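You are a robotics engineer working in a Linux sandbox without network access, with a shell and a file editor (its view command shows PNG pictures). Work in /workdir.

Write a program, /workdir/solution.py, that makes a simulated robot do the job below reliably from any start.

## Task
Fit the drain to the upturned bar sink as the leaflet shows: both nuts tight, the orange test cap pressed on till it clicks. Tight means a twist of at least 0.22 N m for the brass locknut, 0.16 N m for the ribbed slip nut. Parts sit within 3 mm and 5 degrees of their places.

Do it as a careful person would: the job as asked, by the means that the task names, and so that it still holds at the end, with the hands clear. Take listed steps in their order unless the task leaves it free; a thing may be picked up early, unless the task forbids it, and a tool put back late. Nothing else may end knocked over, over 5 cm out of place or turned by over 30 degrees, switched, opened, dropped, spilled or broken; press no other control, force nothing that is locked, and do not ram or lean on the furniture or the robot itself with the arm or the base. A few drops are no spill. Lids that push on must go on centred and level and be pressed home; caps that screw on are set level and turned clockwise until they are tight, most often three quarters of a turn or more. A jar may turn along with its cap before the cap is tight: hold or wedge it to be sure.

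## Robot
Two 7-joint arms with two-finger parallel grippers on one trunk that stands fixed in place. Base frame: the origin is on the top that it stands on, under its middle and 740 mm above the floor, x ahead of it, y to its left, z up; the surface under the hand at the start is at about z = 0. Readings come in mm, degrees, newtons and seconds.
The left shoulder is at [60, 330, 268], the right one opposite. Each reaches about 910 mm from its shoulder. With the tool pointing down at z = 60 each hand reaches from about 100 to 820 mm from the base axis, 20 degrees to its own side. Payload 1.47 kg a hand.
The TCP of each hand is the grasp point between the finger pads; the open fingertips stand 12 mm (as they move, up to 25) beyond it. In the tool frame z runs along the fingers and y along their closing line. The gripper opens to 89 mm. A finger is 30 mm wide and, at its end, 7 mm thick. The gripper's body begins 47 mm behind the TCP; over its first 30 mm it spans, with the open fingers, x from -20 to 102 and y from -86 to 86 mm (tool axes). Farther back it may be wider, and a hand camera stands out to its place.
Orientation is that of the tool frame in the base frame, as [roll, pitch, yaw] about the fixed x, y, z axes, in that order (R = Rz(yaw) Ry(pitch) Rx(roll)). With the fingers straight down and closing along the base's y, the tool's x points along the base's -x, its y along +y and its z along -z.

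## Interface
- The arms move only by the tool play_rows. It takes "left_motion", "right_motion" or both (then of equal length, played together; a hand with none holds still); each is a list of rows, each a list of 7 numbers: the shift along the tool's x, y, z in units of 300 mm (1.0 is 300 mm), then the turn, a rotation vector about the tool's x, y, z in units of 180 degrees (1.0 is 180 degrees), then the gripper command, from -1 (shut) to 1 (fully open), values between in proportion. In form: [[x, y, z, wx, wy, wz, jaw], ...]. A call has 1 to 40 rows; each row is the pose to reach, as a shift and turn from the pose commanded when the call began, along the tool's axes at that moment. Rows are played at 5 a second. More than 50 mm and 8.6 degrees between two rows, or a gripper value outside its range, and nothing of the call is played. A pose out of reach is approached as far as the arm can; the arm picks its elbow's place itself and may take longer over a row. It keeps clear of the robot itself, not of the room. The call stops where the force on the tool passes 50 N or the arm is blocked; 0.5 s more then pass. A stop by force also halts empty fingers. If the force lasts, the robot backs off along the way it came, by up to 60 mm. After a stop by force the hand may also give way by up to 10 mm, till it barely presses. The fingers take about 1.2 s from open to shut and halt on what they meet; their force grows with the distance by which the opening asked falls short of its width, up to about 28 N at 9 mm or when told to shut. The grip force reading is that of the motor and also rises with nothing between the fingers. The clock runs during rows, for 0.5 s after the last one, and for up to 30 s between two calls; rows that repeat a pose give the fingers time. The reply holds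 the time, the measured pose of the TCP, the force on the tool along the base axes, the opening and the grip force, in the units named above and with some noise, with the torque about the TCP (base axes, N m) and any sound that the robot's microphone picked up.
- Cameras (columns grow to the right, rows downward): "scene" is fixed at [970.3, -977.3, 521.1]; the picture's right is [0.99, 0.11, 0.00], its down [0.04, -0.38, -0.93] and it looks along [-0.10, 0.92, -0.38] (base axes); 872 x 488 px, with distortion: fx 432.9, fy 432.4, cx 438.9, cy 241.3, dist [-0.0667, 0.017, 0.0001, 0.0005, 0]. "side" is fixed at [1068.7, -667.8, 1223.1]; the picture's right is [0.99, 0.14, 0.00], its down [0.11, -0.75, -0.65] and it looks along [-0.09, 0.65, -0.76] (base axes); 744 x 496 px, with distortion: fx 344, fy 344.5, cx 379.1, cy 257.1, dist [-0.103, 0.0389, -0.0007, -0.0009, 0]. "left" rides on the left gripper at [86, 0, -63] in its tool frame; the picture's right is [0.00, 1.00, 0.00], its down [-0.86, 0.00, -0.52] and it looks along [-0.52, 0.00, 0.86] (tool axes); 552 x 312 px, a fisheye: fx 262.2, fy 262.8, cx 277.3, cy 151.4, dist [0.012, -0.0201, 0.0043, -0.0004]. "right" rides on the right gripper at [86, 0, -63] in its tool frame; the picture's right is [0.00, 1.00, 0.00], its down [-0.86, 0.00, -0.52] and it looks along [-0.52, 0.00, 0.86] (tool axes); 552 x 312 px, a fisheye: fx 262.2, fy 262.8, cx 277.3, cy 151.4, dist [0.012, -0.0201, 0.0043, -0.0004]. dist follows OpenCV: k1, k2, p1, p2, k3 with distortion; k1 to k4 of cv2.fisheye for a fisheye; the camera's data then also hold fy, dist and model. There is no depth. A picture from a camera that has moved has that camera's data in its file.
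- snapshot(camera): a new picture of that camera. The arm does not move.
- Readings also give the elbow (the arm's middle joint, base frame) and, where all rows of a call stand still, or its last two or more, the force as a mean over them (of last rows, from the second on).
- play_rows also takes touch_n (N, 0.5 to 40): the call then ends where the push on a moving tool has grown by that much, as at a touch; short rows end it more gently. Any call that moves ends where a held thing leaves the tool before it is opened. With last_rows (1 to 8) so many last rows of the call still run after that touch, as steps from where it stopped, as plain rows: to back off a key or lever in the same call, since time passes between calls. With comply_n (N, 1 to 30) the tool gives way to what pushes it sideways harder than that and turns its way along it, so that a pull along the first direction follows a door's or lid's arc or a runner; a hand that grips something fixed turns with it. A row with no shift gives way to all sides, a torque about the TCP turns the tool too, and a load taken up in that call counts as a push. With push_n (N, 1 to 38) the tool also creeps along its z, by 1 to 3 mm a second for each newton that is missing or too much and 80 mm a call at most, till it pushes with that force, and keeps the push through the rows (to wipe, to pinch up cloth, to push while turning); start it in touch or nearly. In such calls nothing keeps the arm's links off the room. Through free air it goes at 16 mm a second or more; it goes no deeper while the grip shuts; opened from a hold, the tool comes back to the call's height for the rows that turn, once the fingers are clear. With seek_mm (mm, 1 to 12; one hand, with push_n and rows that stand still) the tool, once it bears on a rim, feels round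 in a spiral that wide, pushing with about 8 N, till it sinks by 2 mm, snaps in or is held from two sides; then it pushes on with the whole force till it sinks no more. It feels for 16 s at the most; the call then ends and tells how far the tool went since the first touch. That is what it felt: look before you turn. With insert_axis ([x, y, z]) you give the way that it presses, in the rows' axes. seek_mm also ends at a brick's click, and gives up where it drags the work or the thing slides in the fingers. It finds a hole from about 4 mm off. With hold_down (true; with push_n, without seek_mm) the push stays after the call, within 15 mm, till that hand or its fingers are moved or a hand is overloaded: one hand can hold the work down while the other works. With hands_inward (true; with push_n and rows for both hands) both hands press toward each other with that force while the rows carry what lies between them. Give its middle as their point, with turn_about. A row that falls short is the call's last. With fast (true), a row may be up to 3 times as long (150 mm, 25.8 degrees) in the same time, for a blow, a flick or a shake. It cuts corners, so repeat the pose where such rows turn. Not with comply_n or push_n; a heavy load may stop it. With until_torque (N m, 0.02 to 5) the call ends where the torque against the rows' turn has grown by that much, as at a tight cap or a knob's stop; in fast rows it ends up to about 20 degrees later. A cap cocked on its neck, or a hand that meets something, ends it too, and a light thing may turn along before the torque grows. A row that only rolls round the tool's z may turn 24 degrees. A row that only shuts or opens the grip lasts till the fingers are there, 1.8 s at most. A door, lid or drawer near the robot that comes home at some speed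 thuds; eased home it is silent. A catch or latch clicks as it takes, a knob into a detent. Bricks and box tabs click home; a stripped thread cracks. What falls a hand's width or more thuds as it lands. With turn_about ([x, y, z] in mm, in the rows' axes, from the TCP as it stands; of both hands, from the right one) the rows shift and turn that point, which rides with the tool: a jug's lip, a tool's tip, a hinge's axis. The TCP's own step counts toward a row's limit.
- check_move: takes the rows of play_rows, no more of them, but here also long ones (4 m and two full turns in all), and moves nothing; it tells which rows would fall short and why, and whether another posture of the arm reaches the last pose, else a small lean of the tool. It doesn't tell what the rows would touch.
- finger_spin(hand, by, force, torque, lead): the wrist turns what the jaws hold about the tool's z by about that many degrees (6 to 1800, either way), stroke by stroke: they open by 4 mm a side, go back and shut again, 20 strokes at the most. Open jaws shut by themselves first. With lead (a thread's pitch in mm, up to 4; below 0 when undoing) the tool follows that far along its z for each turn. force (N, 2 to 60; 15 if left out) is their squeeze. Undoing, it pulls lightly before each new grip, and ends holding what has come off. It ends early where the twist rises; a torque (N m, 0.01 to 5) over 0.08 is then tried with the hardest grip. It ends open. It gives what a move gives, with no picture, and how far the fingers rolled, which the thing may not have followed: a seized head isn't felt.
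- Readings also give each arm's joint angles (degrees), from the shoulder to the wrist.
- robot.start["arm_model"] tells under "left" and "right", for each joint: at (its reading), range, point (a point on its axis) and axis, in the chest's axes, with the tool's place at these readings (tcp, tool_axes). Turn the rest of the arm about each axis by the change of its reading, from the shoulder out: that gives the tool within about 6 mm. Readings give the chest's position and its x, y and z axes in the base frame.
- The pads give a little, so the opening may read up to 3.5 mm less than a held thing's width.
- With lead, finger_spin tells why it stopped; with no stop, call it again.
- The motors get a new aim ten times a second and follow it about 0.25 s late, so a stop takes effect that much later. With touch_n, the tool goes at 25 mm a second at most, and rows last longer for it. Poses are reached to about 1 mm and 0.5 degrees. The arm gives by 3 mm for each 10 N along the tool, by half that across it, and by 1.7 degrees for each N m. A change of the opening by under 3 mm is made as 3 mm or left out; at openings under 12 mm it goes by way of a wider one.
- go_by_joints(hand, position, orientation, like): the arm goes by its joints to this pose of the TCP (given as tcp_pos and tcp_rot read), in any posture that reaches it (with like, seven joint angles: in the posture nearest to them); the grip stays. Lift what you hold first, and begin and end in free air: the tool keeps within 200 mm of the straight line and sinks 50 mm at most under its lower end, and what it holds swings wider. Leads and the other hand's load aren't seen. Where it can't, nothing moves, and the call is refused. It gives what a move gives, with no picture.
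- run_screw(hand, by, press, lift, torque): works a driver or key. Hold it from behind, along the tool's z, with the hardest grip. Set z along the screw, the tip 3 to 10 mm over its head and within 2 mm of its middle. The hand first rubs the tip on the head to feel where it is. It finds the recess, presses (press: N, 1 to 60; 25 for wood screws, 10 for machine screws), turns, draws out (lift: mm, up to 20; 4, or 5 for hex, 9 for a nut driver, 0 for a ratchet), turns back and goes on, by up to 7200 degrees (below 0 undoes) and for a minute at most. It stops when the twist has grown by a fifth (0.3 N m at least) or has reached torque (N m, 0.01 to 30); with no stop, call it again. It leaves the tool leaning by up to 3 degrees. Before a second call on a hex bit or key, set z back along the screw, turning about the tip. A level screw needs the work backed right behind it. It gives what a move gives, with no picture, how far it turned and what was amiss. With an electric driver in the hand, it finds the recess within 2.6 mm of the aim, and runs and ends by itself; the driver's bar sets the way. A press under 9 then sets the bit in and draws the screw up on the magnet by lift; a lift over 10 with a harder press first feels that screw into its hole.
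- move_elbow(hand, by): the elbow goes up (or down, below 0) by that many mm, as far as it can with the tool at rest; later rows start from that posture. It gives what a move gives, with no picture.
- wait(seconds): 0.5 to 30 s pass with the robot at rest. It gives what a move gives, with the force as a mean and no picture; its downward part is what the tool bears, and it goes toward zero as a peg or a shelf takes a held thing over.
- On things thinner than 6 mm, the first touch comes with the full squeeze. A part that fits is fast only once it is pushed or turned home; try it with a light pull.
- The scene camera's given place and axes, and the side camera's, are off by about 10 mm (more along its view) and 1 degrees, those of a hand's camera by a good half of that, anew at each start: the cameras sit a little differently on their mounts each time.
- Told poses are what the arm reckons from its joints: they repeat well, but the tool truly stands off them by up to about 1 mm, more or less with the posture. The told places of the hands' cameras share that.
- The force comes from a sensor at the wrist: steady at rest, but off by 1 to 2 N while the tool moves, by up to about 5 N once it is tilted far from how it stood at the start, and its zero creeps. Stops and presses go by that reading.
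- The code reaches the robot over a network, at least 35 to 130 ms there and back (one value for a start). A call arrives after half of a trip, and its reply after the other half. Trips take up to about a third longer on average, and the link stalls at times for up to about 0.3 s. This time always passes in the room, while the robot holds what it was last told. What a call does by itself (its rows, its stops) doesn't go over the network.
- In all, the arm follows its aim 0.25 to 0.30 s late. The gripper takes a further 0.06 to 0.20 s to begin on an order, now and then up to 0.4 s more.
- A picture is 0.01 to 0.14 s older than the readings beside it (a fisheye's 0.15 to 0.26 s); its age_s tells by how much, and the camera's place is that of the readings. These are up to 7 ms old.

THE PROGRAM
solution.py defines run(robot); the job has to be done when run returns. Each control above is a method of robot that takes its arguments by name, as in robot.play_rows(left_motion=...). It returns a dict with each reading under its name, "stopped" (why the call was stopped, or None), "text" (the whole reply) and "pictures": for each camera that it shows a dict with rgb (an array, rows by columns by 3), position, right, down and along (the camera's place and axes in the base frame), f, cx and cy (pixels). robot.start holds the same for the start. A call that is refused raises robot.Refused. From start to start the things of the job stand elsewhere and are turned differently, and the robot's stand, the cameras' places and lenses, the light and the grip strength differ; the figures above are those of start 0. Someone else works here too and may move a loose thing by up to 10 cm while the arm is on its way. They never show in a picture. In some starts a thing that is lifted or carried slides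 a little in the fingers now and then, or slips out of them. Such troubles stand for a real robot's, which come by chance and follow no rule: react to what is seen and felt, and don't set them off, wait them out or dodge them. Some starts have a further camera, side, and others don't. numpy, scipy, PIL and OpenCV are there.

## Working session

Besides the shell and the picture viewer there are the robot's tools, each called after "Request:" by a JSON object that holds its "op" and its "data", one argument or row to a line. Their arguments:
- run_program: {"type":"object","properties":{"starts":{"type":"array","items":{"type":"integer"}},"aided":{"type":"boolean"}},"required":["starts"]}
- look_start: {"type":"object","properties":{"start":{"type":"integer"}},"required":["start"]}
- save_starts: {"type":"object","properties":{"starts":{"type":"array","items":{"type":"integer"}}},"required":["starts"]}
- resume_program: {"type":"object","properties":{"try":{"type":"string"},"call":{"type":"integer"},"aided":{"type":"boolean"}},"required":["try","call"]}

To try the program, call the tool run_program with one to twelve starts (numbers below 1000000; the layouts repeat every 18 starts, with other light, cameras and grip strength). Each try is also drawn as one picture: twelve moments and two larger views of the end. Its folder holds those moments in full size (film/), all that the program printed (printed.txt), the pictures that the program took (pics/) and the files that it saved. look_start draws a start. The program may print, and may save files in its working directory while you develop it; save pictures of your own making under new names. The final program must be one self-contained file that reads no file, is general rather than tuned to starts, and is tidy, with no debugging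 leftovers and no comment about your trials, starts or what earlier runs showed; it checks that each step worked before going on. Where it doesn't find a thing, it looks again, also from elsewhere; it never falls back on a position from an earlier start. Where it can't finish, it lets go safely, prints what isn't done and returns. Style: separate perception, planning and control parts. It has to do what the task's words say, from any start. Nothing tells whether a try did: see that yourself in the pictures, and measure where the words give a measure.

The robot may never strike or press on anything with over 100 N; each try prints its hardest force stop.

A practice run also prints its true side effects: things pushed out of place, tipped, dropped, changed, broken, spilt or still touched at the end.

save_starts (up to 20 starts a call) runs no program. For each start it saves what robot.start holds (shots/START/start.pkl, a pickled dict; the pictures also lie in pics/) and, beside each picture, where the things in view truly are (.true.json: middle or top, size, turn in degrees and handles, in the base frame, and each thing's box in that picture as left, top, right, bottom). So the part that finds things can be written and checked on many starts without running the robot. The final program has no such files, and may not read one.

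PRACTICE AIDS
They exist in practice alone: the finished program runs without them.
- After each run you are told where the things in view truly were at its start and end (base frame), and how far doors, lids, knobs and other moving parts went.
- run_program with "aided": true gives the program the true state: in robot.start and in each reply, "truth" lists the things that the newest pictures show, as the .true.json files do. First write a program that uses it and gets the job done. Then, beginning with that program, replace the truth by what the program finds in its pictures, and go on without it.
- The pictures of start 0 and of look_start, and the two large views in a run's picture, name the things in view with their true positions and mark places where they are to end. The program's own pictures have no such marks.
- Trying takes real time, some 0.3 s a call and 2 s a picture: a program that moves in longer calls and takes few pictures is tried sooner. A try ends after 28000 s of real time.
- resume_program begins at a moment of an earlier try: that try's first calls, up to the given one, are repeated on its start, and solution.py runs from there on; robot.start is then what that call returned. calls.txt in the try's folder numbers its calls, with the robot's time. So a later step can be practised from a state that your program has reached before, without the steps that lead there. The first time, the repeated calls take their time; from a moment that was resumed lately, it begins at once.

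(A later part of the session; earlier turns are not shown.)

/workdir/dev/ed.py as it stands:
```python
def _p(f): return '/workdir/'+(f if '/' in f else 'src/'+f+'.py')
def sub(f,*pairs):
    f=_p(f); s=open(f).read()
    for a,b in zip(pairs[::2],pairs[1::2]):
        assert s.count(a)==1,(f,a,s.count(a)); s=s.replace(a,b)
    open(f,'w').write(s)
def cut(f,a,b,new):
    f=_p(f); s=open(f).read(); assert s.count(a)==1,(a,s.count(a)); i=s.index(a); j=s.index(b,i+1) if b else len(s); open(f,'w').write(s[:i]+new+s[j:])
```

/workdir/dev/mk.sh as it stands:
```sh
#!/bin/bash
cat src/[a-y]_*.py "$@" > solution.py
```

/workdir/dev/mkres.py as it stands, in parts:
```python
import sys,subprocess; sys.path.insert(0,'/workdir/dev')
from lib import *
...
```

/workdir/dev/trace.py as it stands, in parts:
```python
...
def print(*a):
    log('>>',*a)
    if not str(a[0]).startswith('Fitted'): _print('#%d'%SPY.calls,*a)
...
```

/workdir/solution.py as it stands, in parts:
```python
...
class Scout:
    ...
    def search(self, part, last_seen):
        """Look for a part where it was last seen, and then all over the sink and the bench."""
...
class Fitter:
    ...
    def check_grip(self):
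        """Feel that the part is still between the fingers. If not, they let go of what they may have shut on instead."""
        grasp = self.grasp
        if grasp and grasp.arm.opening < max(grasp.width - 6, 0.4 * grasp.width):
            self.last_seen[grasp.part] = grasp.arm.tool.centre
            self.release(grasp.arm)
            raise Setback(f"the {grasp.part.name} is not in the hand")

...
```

Request:
{"op": "run_program", "data": {
  "starts": [240,241,242,243,244,245,246,247,248,249,250,251]
}}

```text
start 240: the program ran to its end; ended at 959 s after 609 calls; force stops 0; side effects: none; picture: runs/093_start240/film.png
truly, at the start (base frame, mm): upturned bar sink middle [479.0, 42.0, 70.0], turned 86.0 degrees; rubber gasket middle [589.0, -205.0, 23.0], turned 98.0 degrees; friction ring middle [519.0, -285.0, 22.0], turned 98.0 degrees; tailpiece washer middle [503.0, 228.0, 6.0], turned 54.0 degrees; flanged tailpiece middle [557.0, 467.0, 38.0], turned 13.0 degrees; brass locknut middle [431.0, -227.0, 27.0], turned 98.0 degrees; ribbed slip nut middle [350.0, 413.0, 9.0], turned 178.0 degrees; test cap middle [528.0, 395.0, 19.0], turned 75.0 degrees; leaflet middle [187.0, -16.0, 133.0], turned 91.0 degrees
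truly, at the end (base frame, mm): upturned bar sink middle [479.0, 38.0, 70.0], turned 86.0 degrees; rubber gasket middle [478.0, 38.0, 102.0], turned 178.0 degrees; friction ring middle [478.0, 38.0, 105.0], turned 178.0 degrees; tailpiece washer middle [479.0, 38.0, 141.0], turned -18.0 degrees; flanged tailpiece middle [479.0, 39.0, 180.0], turned 42.0 degrees; brass locknut middle [479.0, 38.0, 111.0], turned -165.0 degrees; ribbed slip nut middle [479.0, 38.0, 140.0], turned 120.0 degrees; test cap middle [479.0, 39.0, 212.0], turned 74.0 degrees; pipe board middle [490.0, 360.0, 15.0], turned 90.0 degrees; ring board middle [515.0, -251.0, 11.0], turned 98.0 degrees
Fitted: rubber gasket.
Fitted: friction ring.
Fitted: locknut.
Fitted: tailpiece washer.
Fitted: tailpiece.
Setback: the slip nut is hung up.
Setback: the slip nut is no longer where it was.
Fitted: slip nut.
Fitted: test cap.

start 241: the program ran to its end; ended at 1350 s after 950 calls; force stops 0; side effects: none; picture: runs/093_start241/film.png
truly, at the start (base frame, mm): upturned bar sink middle [516.0, 9.0, 70.0], turned 91.0 degrees; rubber gasket middle [569.0, -235.0, 23.0], turned 101.0 degrees; friction ring middle [504.0, -320.0, 22.0], turned 101.0 degrees; tailpiece washer middle [349.0, 229.0, 6.0], turned 169.0 degrees; flanged tailpiece middle [426.0, 484.0, 17.0], turned 168.0 degrees; brass locknut middle [412.0, -267.0, 27.0], turned 101.0 degrees; ribbed slip nut middle [606.0, 267.0, 13.0], turned 97.0 degrees; test cap middle [632.0, 356.0, 10.0], turned 92.0 degrees; leaflet middle [212.0, -58.0, 133.0], turned 84.0 degrees; ring board middle [497.0, -285.0, 11.0], turned 101.0 degrees; pipe board middle [490.0, 360.0, 15.0], turned 90.0 degrees
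truly, at the end (base frame, mm): upturned bar sink middle [514.0, 6.0, 70.0], turned 88.0 degrees; rubber gasket middle [514.0, 7.0, 102.0], turned 175.0 degrees; friction ring middle [513.0, 5.0, 105.0], turned 177.0 degrees; tailpiece washer middle [514.0, 6.0, 141.0], turned -171.0 degrees; flanged tailpiece middle [514.0, 6.0, 180.0], turned -37.0 degrees; brass locknut middle [514.0, 6.0, 111.0], turned 177.0 degrees; ribbed slip nut middle [514.0, 6.0, 140.0], turned 99.0 degrees; test cap middle [514.0, 6.0, 212.0], turned 123.0 degrees; pipe board middle [490.0, 360.0, 15.0], turned 90.0 degrees; ring board middle [497.0, -285.0, 11.0], turned 101.0 degrees
Fitted: rubber gasket.
Fitted: friction ring.
Fitted: locknut.
Setback: the fingers did not close on the tailpiece washer.
Setback: the tailpiece washer is no longer where it was.
Setback: the right arm was stopped: stopped (right hand): the held thing left the tool; the commanded pose is now the measured one.
Setback: the tailpiece washer is not in the hand.
Fitted: tailpiece washer.
Setback: the left arm was stopped: stopped in row 3 (left hand): the held thing left the tool; the commanded pose is now the measured one.
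Setback: the tailpiece is not in the hand.
Fitted: tailpiece.
Fitted: slip nut.
Fitted: test cap.

start 242: the program ran to its end; ended at 1010 s after 630 calls; force stops 0; side effects: none; picture: runs/093_start242/film.png
truly, at the start (base frame, mm): upturned bar sink middle [498.0, 78.0, 70.0], turned -107.0 degrees; rubber gasket middle [569.0, -175.0, 23.0], turned 87.0 degrees; friction ring middle [485.0, -240.0, 22.0], turned 87.0 degrees; tailpiece washer middle [496.0, 395.0, 15.0], turned -85.0 degrees; flanged tailpiece middle [350.0, 403.0, 17.0], turned 85.0 degrees; brass locknut middle [410.0, -166.0, 27.0], turned 87.0 degrees; ribbed slip nut middle [349.0, 296.0, 9.0], turned -27.0 degrees; test cap middle [632.0, 343.0, 10.0], turned -113.0 degrees; leaflet middle [215.0, -10.0, 133.0], turned 90.0 degrees; ring board middle [487.0, -205.0, 11.0], turned 87.0 degrees
truly, at the end (base frame, mm): upturned bar sink middle [495.0, 79.0, 70.0], turned -109.0 degrees; rubber gasket middle [496.0, 79.0, 102.0], turned 179.0 degrees; friction ring middle [495.0, 80.0, 105.0], turned 177.0 degrees; tailpiece washer middle [496.0, 79.0, 141.0], turned -85.0 degrees; flanged tailpiece middle [496.0, 79.0, 180.0], turned 135.0 degrees; brass locknut middle [495.0, 79.0, 111.0], turned 150.0 degrees; ribbed slip nut middle [495.0, 79.0, 140.0], turned -148.0 degrees; test cap middle [496.0, 79.0, 212.0], turned -82.0 degrees; pipe board middle [490.0, 360.0, 15.0], turned 90.0 degrees
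Fitted: rubber gasket.
Fitted: friction ring.
Fitted: locknut.
Fitted: tailpiece washer.
Fitted: tailpiece.
Fitted: slip nut.
Fitted: test cap.

start 243: the program ran to its end; ended at 978 s after 660 calls; force stops 0; side effects: none; picture: runs/093_start243/film.png
truly, at the start (base frame, mm): upturned bar sink middle [497.0, 30.0, 70.0], turned 165.0 degrees; rubber gasket middle [579.0, -245.0, 23.0], turned 108.0 degrees; friction ring middle [525.0, -336.0, 22.0], turned 108.0 degrees; tailpiece washer middle [624.0, 468.0, 6.0], turned -16.0 degrees; flanged tailpiece middle [393.0, 527.0, 17.0], turned 24.0 degrees; brass locknut middle [427.0, -295.0, 27.0], turned 108.0 degrees; ribbed slip nut middle [529.0, 482.0, 18.0], turned -94.0 degrees; test cap middle [493.0, 262.0, 10.0], turned -30.0 degrees; leaflet middle [197.0, -42.0, 133.0], turned 87.0 degrees
truly, at the end (base frame, mm): upturned bar sink middle [496.0, 25.0, 70.0], turned 159.0 degrees; rubber gasket middle [496.0, 25.0, 102.0], turned -175.0 degrees; friction ring middle [496.0, 25.0, 105.0], turned -175.0 degrees; tailpiece washer middle [497.0, 25.0, 141.0], turned -79.0 degrees; flanged tailpiece middle [497.0, 25.0, 180.0], turned -167.0 degrees; brass locknut middle [496.0, 25.0, 111.0], turned -165.0 degrees; ribbed slip nut middle [496.0, 25.0, 140.0], turned -170.0 degrees; test cap middle [497.0, 25.0, 212.0], turned -18.0 degrees; pipe board middle [509.0, 399.0, 15.0], turned 94.0 degrees; ring board middle [514.0, -303.0, 11.0], turned 108.0 degrees
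Fitted: rubber gasket.
Fitted: friction ring.
Fitted: locknut.
Fitted: tailpiece washer.
Fitted: tailpiece.
Fitted: slip nut.
Fitted: test cap.

start 244: the program ran to its end; ended at 875 s after 568 calls; force stops 0; side effects: none; picture: runs/093_start244/film.png
truly, at the start (base frame, mm): upturned bar sink middle [476.0, 30.0, 70.0], turned 104.0 degrees; rubber gasket middle [590.0, -233.0, 23.0], turned 103.0 degrees; friction ring middle [528.0, -319.0, 22.0], turned 103.0 degrees; tailpiece washer middle [376.0, 274.0, 6.0], turned 117.0 degrees; flanged tailpiece middle [419.0, 507.0, 18.0], turned 3.0 degrees; brass locknut middle [434.0, -269.0, 27.0], turned 103.0 degrees; ribbed slip nut middle [623.0, 234.0, 9.0], turned 1.0 degrees; test cap middle [554.0, 492.0, 10.0], turned -22.0 degrees; leaflet middle [170.0, -30.0, 133.0], turned 87.0 degrees; ring board middle [520.0, -285.0, 11.0], turned 103.0 degrees; pipe board middle [490.0, 360.0, 15.0], turned 90.0 degrees
truly, at the end (base frame, mm): upturned bar sink middle [475.0, 30.0, 70.0], turned 102.0 degrees; rubber gasket middle [474.0, 30.0, 102.0], turned 32.0 degrees; friction ring middle [475.0, 30.0, 105.0], turned 100.0 degrees; tailpiece washer middle [475.0, 30.0, 141.0], turned -53.0 degrees; flanged tailpiece middle [475.0, 30.0, 180.0], turned 38.0 degrees; brass locknut middle [475.0, 30.0, 111.0], turned 80.0 degrees; ribbed slip nut middle [475.0, 30.0, 140.0], turned -95.0 degrees; test cap middle [475.0, 30.0, 212.0], turned -97.0 degrees; pipe board middle [490.0, 360.0, 15.0], turned 90.0 degrees; ring board middle [520.0, -285.0, 11.0], turned 103.0 degrees
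Fitted: rubber gasket.
Fitted: friction ring.
Fitted: locknut.
Fitted: tailpiece washer.
Setback: the tailpiece is no longer where it was.
Fitted: tailpiece.
Fitted: slip nut.
Fitted: test cap.

start 245: the program ran to its end; ended at 1045 s after 700 calls; force stops 0; side effects: none; picture: runs/093_start245/film.png
truly, at the start (base frame, mm): upturned bar sink middle [491.0, 17.0, 70.0], turned 74.0 degrees; rubber gasket middle [629.0, -254.0, 23.0], turned 90.0 degrees; friction ring middle [550.0, -325.0, 22.0], turned 90.0 degrees; tailpiece washer middle [543.0, 307.0, 15.0], turned 160.0 degrees; flanged tailpiece middle [440.0, 341.0, 47.0], turned 84.0 degrees; brass locknut middle [469.0, -255.0, 27.0], turned 90.0 degrees; ribbed slip nut middle [533.0, 378.0, 18.0], turned -106.0 degrees; test cap middle [364.0, 303.0, 16.0], turned 105.0 degrees; leaflet middle [193.0, -4.0, 133.0], turned 85.0 degrees; pipe board middle [486.0, 320.0, 15.0], turned 68.0 degrees
truly, at the end (base frame, mm): upturned bar sink middle [487.0, 19.0, 70.0], turned 71.0 degrees; rubber gasket middle [488.0, 18.0, 102.0], turned 155.0 degrees; friction ring middle [487.0, 20.0, 105.0], turned 177.0 degrees; tailpiece washer middle [488.0, 19.0, 141.0], turned 167.0 degrees; flanged tailpiece middle [488.0, 19.0, 180.0], turned 29.0 degrees; brass locknut middle [487.0, 19.0, 111.0], turned 155.0 degrees; ribbed slip nut middle [487.0, 19.0, 140.0], turned -171.0 degrees; test cap middle [488.0, 19.0, 212.0], turned 11.0 degrees; pipe board middle [486.0, 320.0, 15.0], turned 68.0 degrees; ring board middle [550.0, -289.0, 11.0], turned 90.0 degrees
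Setback: the fingers did not close on the rubber gasket.
Setback: the fingers did not close on the rubber gasket.
Fitted: rubber gasket.
Fitted: friction ring.
Fitted: locknut.
Setback: the tailpiece washer is no longer where it was.
Fitted: tailpiece washer.
Fitted: tailpiece.
Fitted: slip nut.
Fitted: test cap.

start 246: the program ran to its end; ended at 1014 s after 643 calls; force stops 0; side effects: none; picture: runs/093_start246/film.png
truly, at the start (base frame, mm): upturned bar sink middle [514.0, 72.0, 70.0], turned 99.0 degrees; rubber gasket middle [623.0, -174.0, 23.0], turned 87.0 degrees; friction ring middle [539.0, -240.0, 22.0], turned 87.0 degrees; tailpiece washer middle [402.0, 423.0, 15.0], turned -179.0 degrees; flanged tailpiece middle [627.0, 347.0, 38.0], turned -101.0 degrees; brass locknut middle [463.0, -166.0, 27.0], turned 87.0 degrees; ribbed slip nut middle [481.0, 550.0, 14.0], turned -145.0 degrees; test cap middle [406.0, 276.0, 10.0], turned -4.0 degrees; ring board middle [541.0, -205.0, 11.0], turned 87.0 degrees; pipe board middle [467.0, 443.0, 15.0], turned 105.0 degrees; leaflet middle [182.0, 42.0, 133.0], turned 91.0 degrees
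truly, at the end (base frame, mm): upturned bar sink middle [511.0, 73.0, 70.0], turned 97.0 degrees; rubber gasket middle [510.0, 73.0, 102.0], turned -2.0 degrees; friction ring middle [511.0, 73.0, 105.0], turned -1.0 degrees; tailpiece washer middle [511.0, 73.0, 141.0], turned 105.0 degrees; flanged tailpiece middle [511.0, 73.0, 180.0], turned -42.0 degrees; brass locknut middle [511.0, 73.0, 111.0], turned 155.0 degrees; ribbed slip nut middle [511.0, 73.0, 140.0], turned 98.0 degrees; test cap middle [511.0, 73.0, 212.0], turned -76.0 degrees; pipe board middle [467.0, 443.0, 15.0], turned 105.0 degrees
Setback: the rubber gasket is hung up.
Fitted: rubber gasket.
Fitted: friction ring.
Fitted: locknut.
Fitted: tailpiece washer.
Fitted: tailpiece.
Fitted: slip nut.
Fitted: test cap.

start 247: the program ran to its end; ended at 989 s after 637 calls; force stops 0; side effects: none; picture: runs/093_start247/film.png
truly, at the start (base frame, mm): upturned bar sink middle [498.0, 9.0, 70.0], turned 12.0 degrees; rubber gasket middle [618.0, -266.0, 23.0], turned 77.0 degrees; friction ring middle [525.0, -316.0, 22.0], turned 77.0 degrees; tailpiece washer middle [621.0, 299.0, 17.0], turned 88.0 degrees; flanged tailpiece middle [370.0, 237.0, 38.0], turned -126.0 degrees; brass locknut middle [462.0, -230.0, 27.0], turned 77.0 degrees; ribbed slip nut middle [388.0, 424.0, 9.0], turned -25.0 degrees; test cap middle [634.0, 405.0, 19.0], turned -55.0 degrees; leaflet middle [194.0, 67.0, 133.0], turned 88.0 degrees; ring board middle [532.0, -282.0, 11.0], turned 77.0 degrees
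truly, at the end (base frame, mm): upturned bar sink middle [499.0, 13.0, 70.0], turned 10.0 degrees; rubber gasket middle [499.0, 12.0, 102.0], turned -10.0 degrees; friction ring middle [499.0, 13.0, 105.0], turned 176.0 degrees; tailpiece washer middle [499.0, 13.0, 141.0], turned -13.0 degrees; flanged tailpiece middle [500.0, 14.0, 180.0], turned 178.0 degrees; brass locknut middle [499.0, 13.0, 111.0], turned 155.0 degrees; ribbed slip nut middle [499.0, 13.0, 140.0], turned -35.0 degrees; test cap middle [500.0, 14.0, 212.0], turned 176.0 degrees; pipe board middle [548.0, 358.0, 15.0], turned 99.0 degrees; ring board middle [532.0, -282.0, 11.0], turned 77.0 degrees
Fitted: rubber gasket.
Fitted: friction ring.
Fitted: locknut.
Fitted: tailpiece washer.
Fitted: tailpiece.
Fitted: slip nut.
Fitted: test cap.

start 248: the program ran to its end; ended at 951 s after 596 calls; force stops 0; side effects: none; picture: runs/093_start248/film.png
truly, at the start (base frame, mm): upturned bar sink middle [481.0, 107.0, 70.0], turned 160.0 degrees; rubber gasket middle [604.0, -225.0, 23.0], turned 86.0 degrees; friction ring middle [519.0, -289.0, 22.0], turned 86.0 degrees; tailpiece washer middle [349.0, 469.0, 6.0], turned -74.0 degrees; flanged tailpiece middle [439.0, 374.0, 47.0], turned 6.0 degrees; brass locknut middle [444.0, -213.0, 27.0], turned 86.0 degrees; ribbed slip nut middle [631.0, 447.0, 9.0], turned -114.0 degrees; test cap middle [484.0, 522.0, 10.0], turned -1.0 degrees; leaflet middle [175.0, 33.0, 133.0], turned 87.0 degrees; ring board middle [521.0, -254.0, 11.0], turned 86.0 degrees
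truly, at the end (base frame, mm): upturned bar sink middle [479.0, 109.0, 70.0], turned 159.0 degrees; rubber gasket middle [479.0, 109.0, 102.0], turned 0.0 degrees; friction ring middle [478.0, 110.0, 105.0], turned 179.0 degrees; tailpiece washer middle [479.0, 109.0, 141.0], turned -178.0 degrees; flanged tailpiece middle [478.0, 109.0, 180.0], turned -55.0 degrees; brass locknut middle [479.0, 109.0, 111.0], turned 157.0 degrees; ribbed slip nut middle [479.0, 109.0, 140.0], turned 135.0 degrees; test cap middle [478.0, 109.0, 212.0], turned -121.0 degrees; pipe board middle [488.0, 403.0, 15.0], turned 89.0 degrees; ring board middle [521.0, -254.0, 11.0], turned 86.0 degrees
Fitted: rubber gasket.
Fitted: friction ring.
Fitted: locknut.
Fitted: tailpiece washer.
Fitted: tailpiece.
Fitted: slip nut.
Fitted: test cap.

start 249: the program ran to its end; ended at 886 s after 581 calls; force stops 0; side effects: none; picture: runs/093_start249/film.png
truly, at the start (base frame, mm): upturned bar sink middle [472.0, 13.0, 70.0], turned -79.0 degrees; rubber gasket middle [600.0, -233.0, 23.0], turned 95.0 degrees; friction ring middle [527.0, -310.0, 22.0], turned 95.0 degrees; tailpiece washer middle [626.0, 371.0, 6.0], turned -102.0 degrees; flanged tailpiece middle [627.0, 492.0, 38.0], turned 129.0 degrees; brass locknut middle [441.0, -247.0, 27.0], turned 95.0 degrees; ribbed slip nut middle [492.0, 491.0, 9.0], turned -45.0 degrees; test cap middle [370.0, 394.0, 19.0], turned -139.0 degrees; leaflet middle [181.0, -12.0, 133.0], turned 96.0 degrees; ring board middle [524.0, -275.0, 11.0], turned 95.0 degrees; pipe board middle [462.0, 332.0, 15.0], turned 93.0 degrees
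truly, at the end (base frame, mm): upturned bar sink middle [469.0, 11.0, 70.0], turned -80.0 degrees; rubber gasket middle [469.0, 11.0, 102.0], turned -11.0 degrees; friction ring middle [469.0, 10.0, 105.0], turned 179.0 degrees; tailpiece washer middle [469.0, 11.0, 141.0], turned 162.0 degrees; flanged tailpiece middle [468.0, 10.0, 180.0], turned -129.0 degrees; brass locknut middle [469.0, 11.0, 111.0], turned -159.0 degrees; ribbed slip nut middle [469.0, 11.0, 140.0], turned -136.0 degrees; test cap middle [468.0, 10.0, 212.0], turned -111.0 degrees; pipe board middle [462.0, 332.0, 15.0], turned 93.0 degrees; ring board middle [524.0, -275.0, 11.0], turned 95.0 degrees
Fitted: rubber gasket.
Fitted: friction ring.
Fitted: locknut.
Fitted: tailpiece washer.
Fitted: tailpiece.
Fitted: slip nut.
Fitted: test cap.

start 250: the program ran to its end; ended at 974 s after 618 calls; force stops 0; side effects: none; picture: runs/093_start250/film.png
truly, at the start (base frame, mm): upturned bar sink middle [490.0, 89.0, 70.0], turned 9.0 degrees; rubber gasket middle [616.0, -184.0, 23.0], turned 91.0 degrees; friction ring middle [537.0, -256.0, 22.0], turned 91.0 degrees; tailpiece washer middle [523.0, 548.0, 6.0], turned -24.0 degrees; flanged tailpiece middle [531.0, 281.0, 38.0], turned -12.0 degrees; brass locknut middle [456.0, -188.0, 27.0], turned 91.0 degrees; ribbed slip nut middle [629.0, 502.0, 9.0], turned 59.0 degrees; test cap middle [368.0, 297.0, 10.0], turned 109.0 degrees; leaflet middle [200.0, -9.0, 133.0], turned 96.0 degrees; ring board middle [536.0, -221.0, 11.0], turned 91.0 degrees
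truly, at the end (base frame, mm): upturned bar sink middle [491.0, 89.0, 70.0], turned 7.0 degrees; rubber gasket middle [491.0, 90.0, 102.0], turned -179.0 degrees; friction ring middle [491.0, 89.0, 105.0], turned 178.0 degrees; tailpiece washer middle [491.0, 89.0, 141.0], turned -134.0 degrees; flanged tailpiece middle [491.0, 88.0, 180.0], turned -90.0 degrees; brass locknut middle [491.0, 89.0, 111.0], turned 21.0 degrees; ribbed slip nut middle [491.0, 89.0, 140.0], turned 169.0 degrees; test cap middle [491.0, 88.0, 212.0], turned 46.0 degrees; pipe board middle [490.0, 410.0, 15.0], turned 90.0 degrees
Fitted: rubber gasket.
Fitted: friction ring.
Fitted: locknut.
Fitted: tailpiece washer.
Fitted: tailpiece.
Fitted: slip nut.
Fitted: test cap.

start 251: the program ran to its end; ended at 883 s after 551 calls; force stops 0; side effects: none; picture: runs/093_start251/film.png
truly, at the start (base frame, mm): upturned bar sink middle [438.0, 35.0, 70.0], turned 48.0 degrees; rubber gasket middle [331.0, -248.0, 23.0], turned 31.0 degrees; friction ring middle [230.0, -216.0, 22.0], turned 31.0 degrees; tailpiece washer middle [674.0, 416.0, 11.0], turned -107.0 degrees; flanged tailpiece middle [702.0, 100.0, 38.0], turned 13.0 degrees; brass locknut middle [248.0, -111.0, 27.0], turned 31.0 degrees; ribbed slip nut middle [588.0, 155.0, 9.0], turned 46.0 degrees; test cap middle [714.0, 367.0, 19.0], turned -145.0 degrees; leaflet middle [277.0, 303.0, 133.0], turned 49.0 degrees
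truly, at the end (base frame, mm): upturned bar sink middle [438.0, 38.0, 70.0], turned 46.0 degrees; rubber gasket middle [438.0, 37.0, 102.0], turned 155.0 degrees; friction ring middle [437.0, 38.0, 105.0], turned -5.0 degrees; tailpiece washer middle [438.0, 38.0, 141.0], turned 136.0 degrees; flanged tailpiece middle [438.0, 38.0, 180.0], turned 11.0 degrees; brass locknut middle [438.0, 38.0, 111.0], turned 149.0 degrees; ribbed slip nut middle [438.0, 38.0, 140.0], turned -30.0 degrees; test cap middle [438.0, 38.0, 212.0], turned 155.0 degrees; pipe board middle [690.0, 288.0, 15.0], turned 46.0 degrees; leaflet middle [277.0, 303.0, 133.0], turned 49.0 degrees
Fitted: rubber gasket.
Fitted: friction ring.
Fitted: locknut.
Fitted: tailpiece washer.
Fitted: tailpiece.
Setback: the slip nut is no longer where it was.
Fitted: slip nut.
Fitted: test cap.
```

```bash
cd /workdir; cat > /tmp/chk.py <<'E'
import ast,re,collections
s=open('/workdir/solution.py').read(); t=ast.parse(s)
words=collections.Counter(re.findall(r'[A-Za-z_]\w*',s))
names=set()
for n in ast.walk(t):
    if isinstance(n,(ast.FunctionDef,ast.ClassDef)): names.add(n.name)
    if isinstance(n,ast.Name) and isinstance(n.ctx,ast.Store): names.add(n.id)
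    if isinstance(n,ast.Attribute) and isinstance(n.ctx,ast.Store): names.add(n.attr)
    if isinstance(n,(ast.Import,ast.ImportFrom)): names.update((a.asname or a.name) for a in n.names)
print('unused:',[n for n in names if words[n]<2])
print([l for l in s.split('\n') if re.search(r'\b(trial|practice|debug|truth|start \d|earlier run|open\(|pickle|TODO)',l,re.I)])
E
python /tmp/chk.py; grep -n "print(" solution.py; sed -n 1,30p solution.py; grep -n "^# [A-Z]" solution.py; grep -i "snap\|click" runs/093_start240/calls.txt | grep -v snapshot | head -3
```

```text
unused: []
['    trials = [calibrate_from(vec(0, 0, depth, 0, 0, 0), views, sink) for depth in (0, -14, 14)]', '    scores = [agreement(SPIGOT, pose, [view.remount(mount) for view in views]) for mount, pose in trials]', '    return trials[np.argmax(scores)]']
2841:            print(f"Stopped: {setback}. Not done: {', '.join(part.name for part in PARTS if part not in self.done)}.")
2860:                print(f"Setback: {setback}.")
2883:            print(f"Fitted: {self.due.name}.")
2945:            print(f"The hands could not be put away: {setback}.")
"""Fits the drain to the upturned bar sink.

The hand cameras find the sink, the bench and the seven parts. The parts then go on the spigot in the leaflet's order:
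gasket, friction ring, locknut, washer, tailpiece, slip nut and test cap. Each is looked at before it is taken, in the
hand and on the spigot; the nuts are turned until the wrist feels them tight, and the cap is pressed until it snaps.

Lengths are in mm and angles in degrees, in the base frame unless another is named.
"""
import itertools
from contextlib import suppress
from dataclasses import dataclass, field, replace
from functools import cached_property

import cv2
import numpy as np
from scipy import ndimage
from scipy.optimize import least_squares
from scipy.spatial.transform import Rotation

UP = np.array([0.0, 0.0, 1.0])


def vec(*values):
    return np.array(values, float)


def unit(v):
    return v / np.maximum(np.linalg.norm(v, axis=-1, keepdims=True), 1e-12)


73:# Models: solids, poses, and the measures of the parts
377:# Perception: finding things by laying their edges and colours on the pictures of the hand cameras
992:# Planning: the arms' kinematics, free routes, and the ways in which each step can be done
995:# Capsules round the right arm's links at zero joint angles: link, two ends (from the shoulder), radius.
1004:# Capsules round the hand in the tool frame: body, knuckles, camera, its bracket, the box opposite.
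1008:# Capsules round the open fingers and what they may hold; these count only on the way through free air.
1854:# Control: moving the arms, looking round, and the handwork
2816:# The job: the steps in their order, each checked and tried again where it did not work
```

View /workdir/runs/093_start241/film.png

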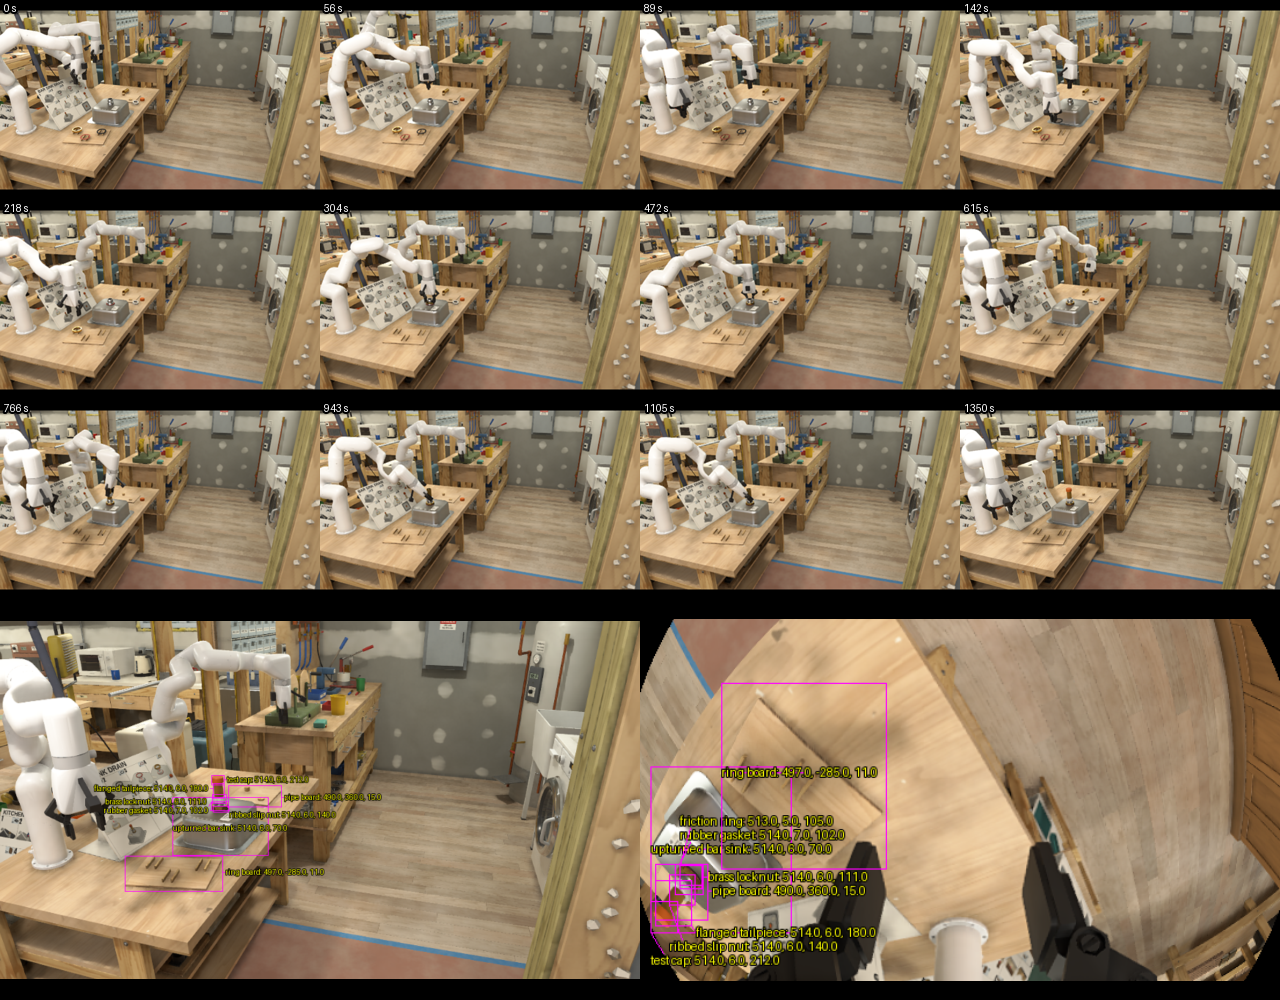

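```bash
cd /workdir; cat dev/pm.py | head -20; ls runs/093_start240/pics | grep png | tail -22 | tr '\n' ' '; grep -n snapshot runs/093_start240/calls.txt | tail -18 | cut -c1-70 | tr '\n' ';'
```

```text
import sys,glob,re
from PIL import Image, ImageDraw
run=sys.argv[1]; lo,hi=int(sys.argv[2]),int(sys.argv[3])
fs=sorted([f for f in glob.glob(f'/workdir/runs/{run}/pics/*.png') if not f.split('/')[-1].startswith('000_')],key=lambda f:int(f.split('/')[-1].split('_')[0]))
calls=[l.split() for l in open(f'/workdir/runs/{run}/calls.txt') if 'snapshot' in l]
sel=[(f,c) for f,c in zip(fs,calls) if lo<=int(c[0])<=hi]
W,H=392,312; n=4
im=Image.new('RGB',(W*n,H*((len(sel)+n-1)//n)))
for i,(f,c) in enumerate(sel):
    p=Image.open(f).convert('RGB').crop((80,0,472,312))
    ImageDraw.Draw(p).text((5,5),f"call {c[0]} {c[1]}s {f.split('/')[-1]}",fill=(255,255,0))
    im.paste(p,((i%n)*W,(i//n)*H))
im.save('/workdir/pics/m.png')
377_left.png 384_left.png 394_left.png 398_left.png 410_left.png 419_left.png 427_left.png 433_left.png 443_left.png 454_left.png 466_left.png 477_left.png 484_right.png 493_left.png 501_right.png 602_right.png 608_left.png 612_left.png 623_left.png 631_left.png 642_left.png 661_right.png 366:366 531.4 s snapshot;375:375 543.1 s snapshot;382:382 553.4 s snapshot;388:388 559.3 s snapshot;398:398 573.5 s snapshot;408:408 586.1 s snapshot;420:420 607.6 s snapshot;430:430 621.0 s snapshot;437:437 634.8 s snapshot;445:445 647.5 s snapshot;453:453 661.2 s snapshot;549:549 869.4 s snapshot;555:555 881.4 s snapshot;559:559 885.5 s snapshot;569:569 899.2 s snapshot;577:577 910.3 s snapshot;588:588 924.9 s snapshot;606:606 952.4 s snapshot;
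```

```bash
cd /workdir; python dev/pm.py 093_start240 380 455
```

```text
(no output)
```

View /workdir/pics/m.png

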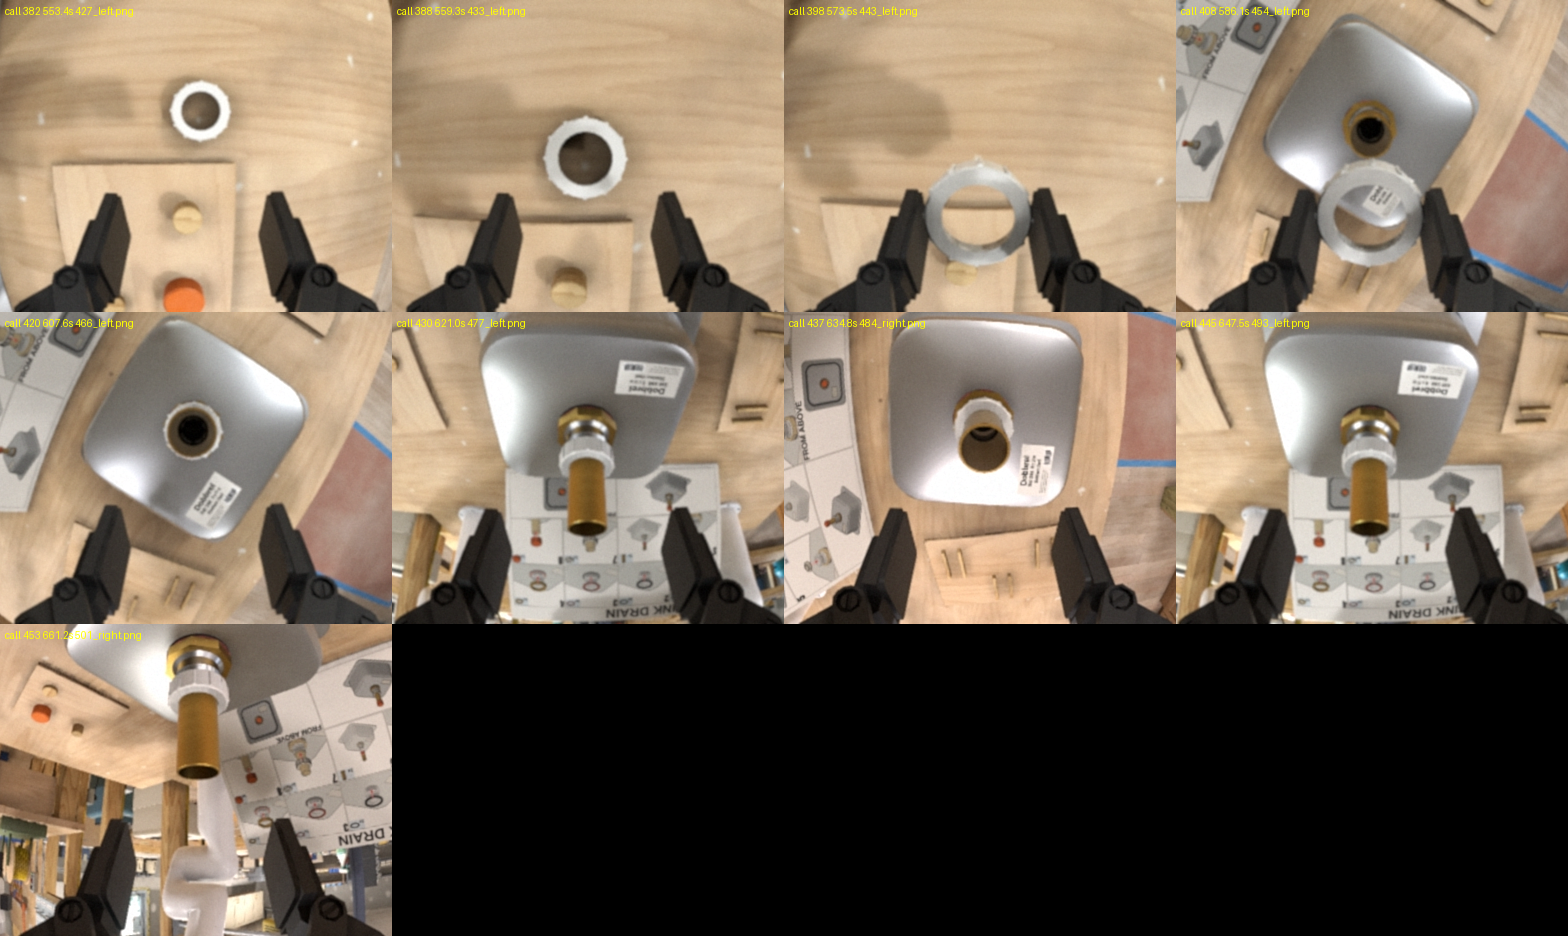

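```bash
cd /workdir; cat > /tmp/e.py <<'E'
import sys; sys.path.insert(0,'/workdir/dev')
from ed import *
sub('j_fitter','''If not, they let go of what they may have shut on instead.''','''If not, they let go of what they may hold instead.''')
E
python /tmp/e.py; sed -i 's/\btrials\b/solutions/g' src/c_workplace.py; dev/mk.sh; awk 'length>120' solution.py; diff dev/bak/solution_093.py solution.py; python -c "import solution" && cp solution.py dev/bak/solution_094.py
```

```text
657,659c657,659
<     trials = [calibrate_from(vec(0, 0, depth, 0, 0, 0), views, sink) for depth in (0, -14, 14)]
<     scores = [agreement(SPIGOT, pose, [view.remount(mount) for view in views]) for mount, pose in trials]
<     return trials[np.argmax(scores)]
---
>     solutions = [calibrate_from(vec(0, 0, depth, 0, 0, 0), views, sink) for depth in (0, -14, 14)]
>     scores = [agreement(SPIGOT, pose, [view.remount(mount) for view in views]) for mount, pose in solutions]
>     return solutions[np.argmax(scores)]
2465c2465
<         """Feel that the part is still between the fingers. If not, they let go of what they may have shut on instead."""
---
>         """Feel that the part is still between the fingers. If not, they let go of what they may hold instead."""
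```

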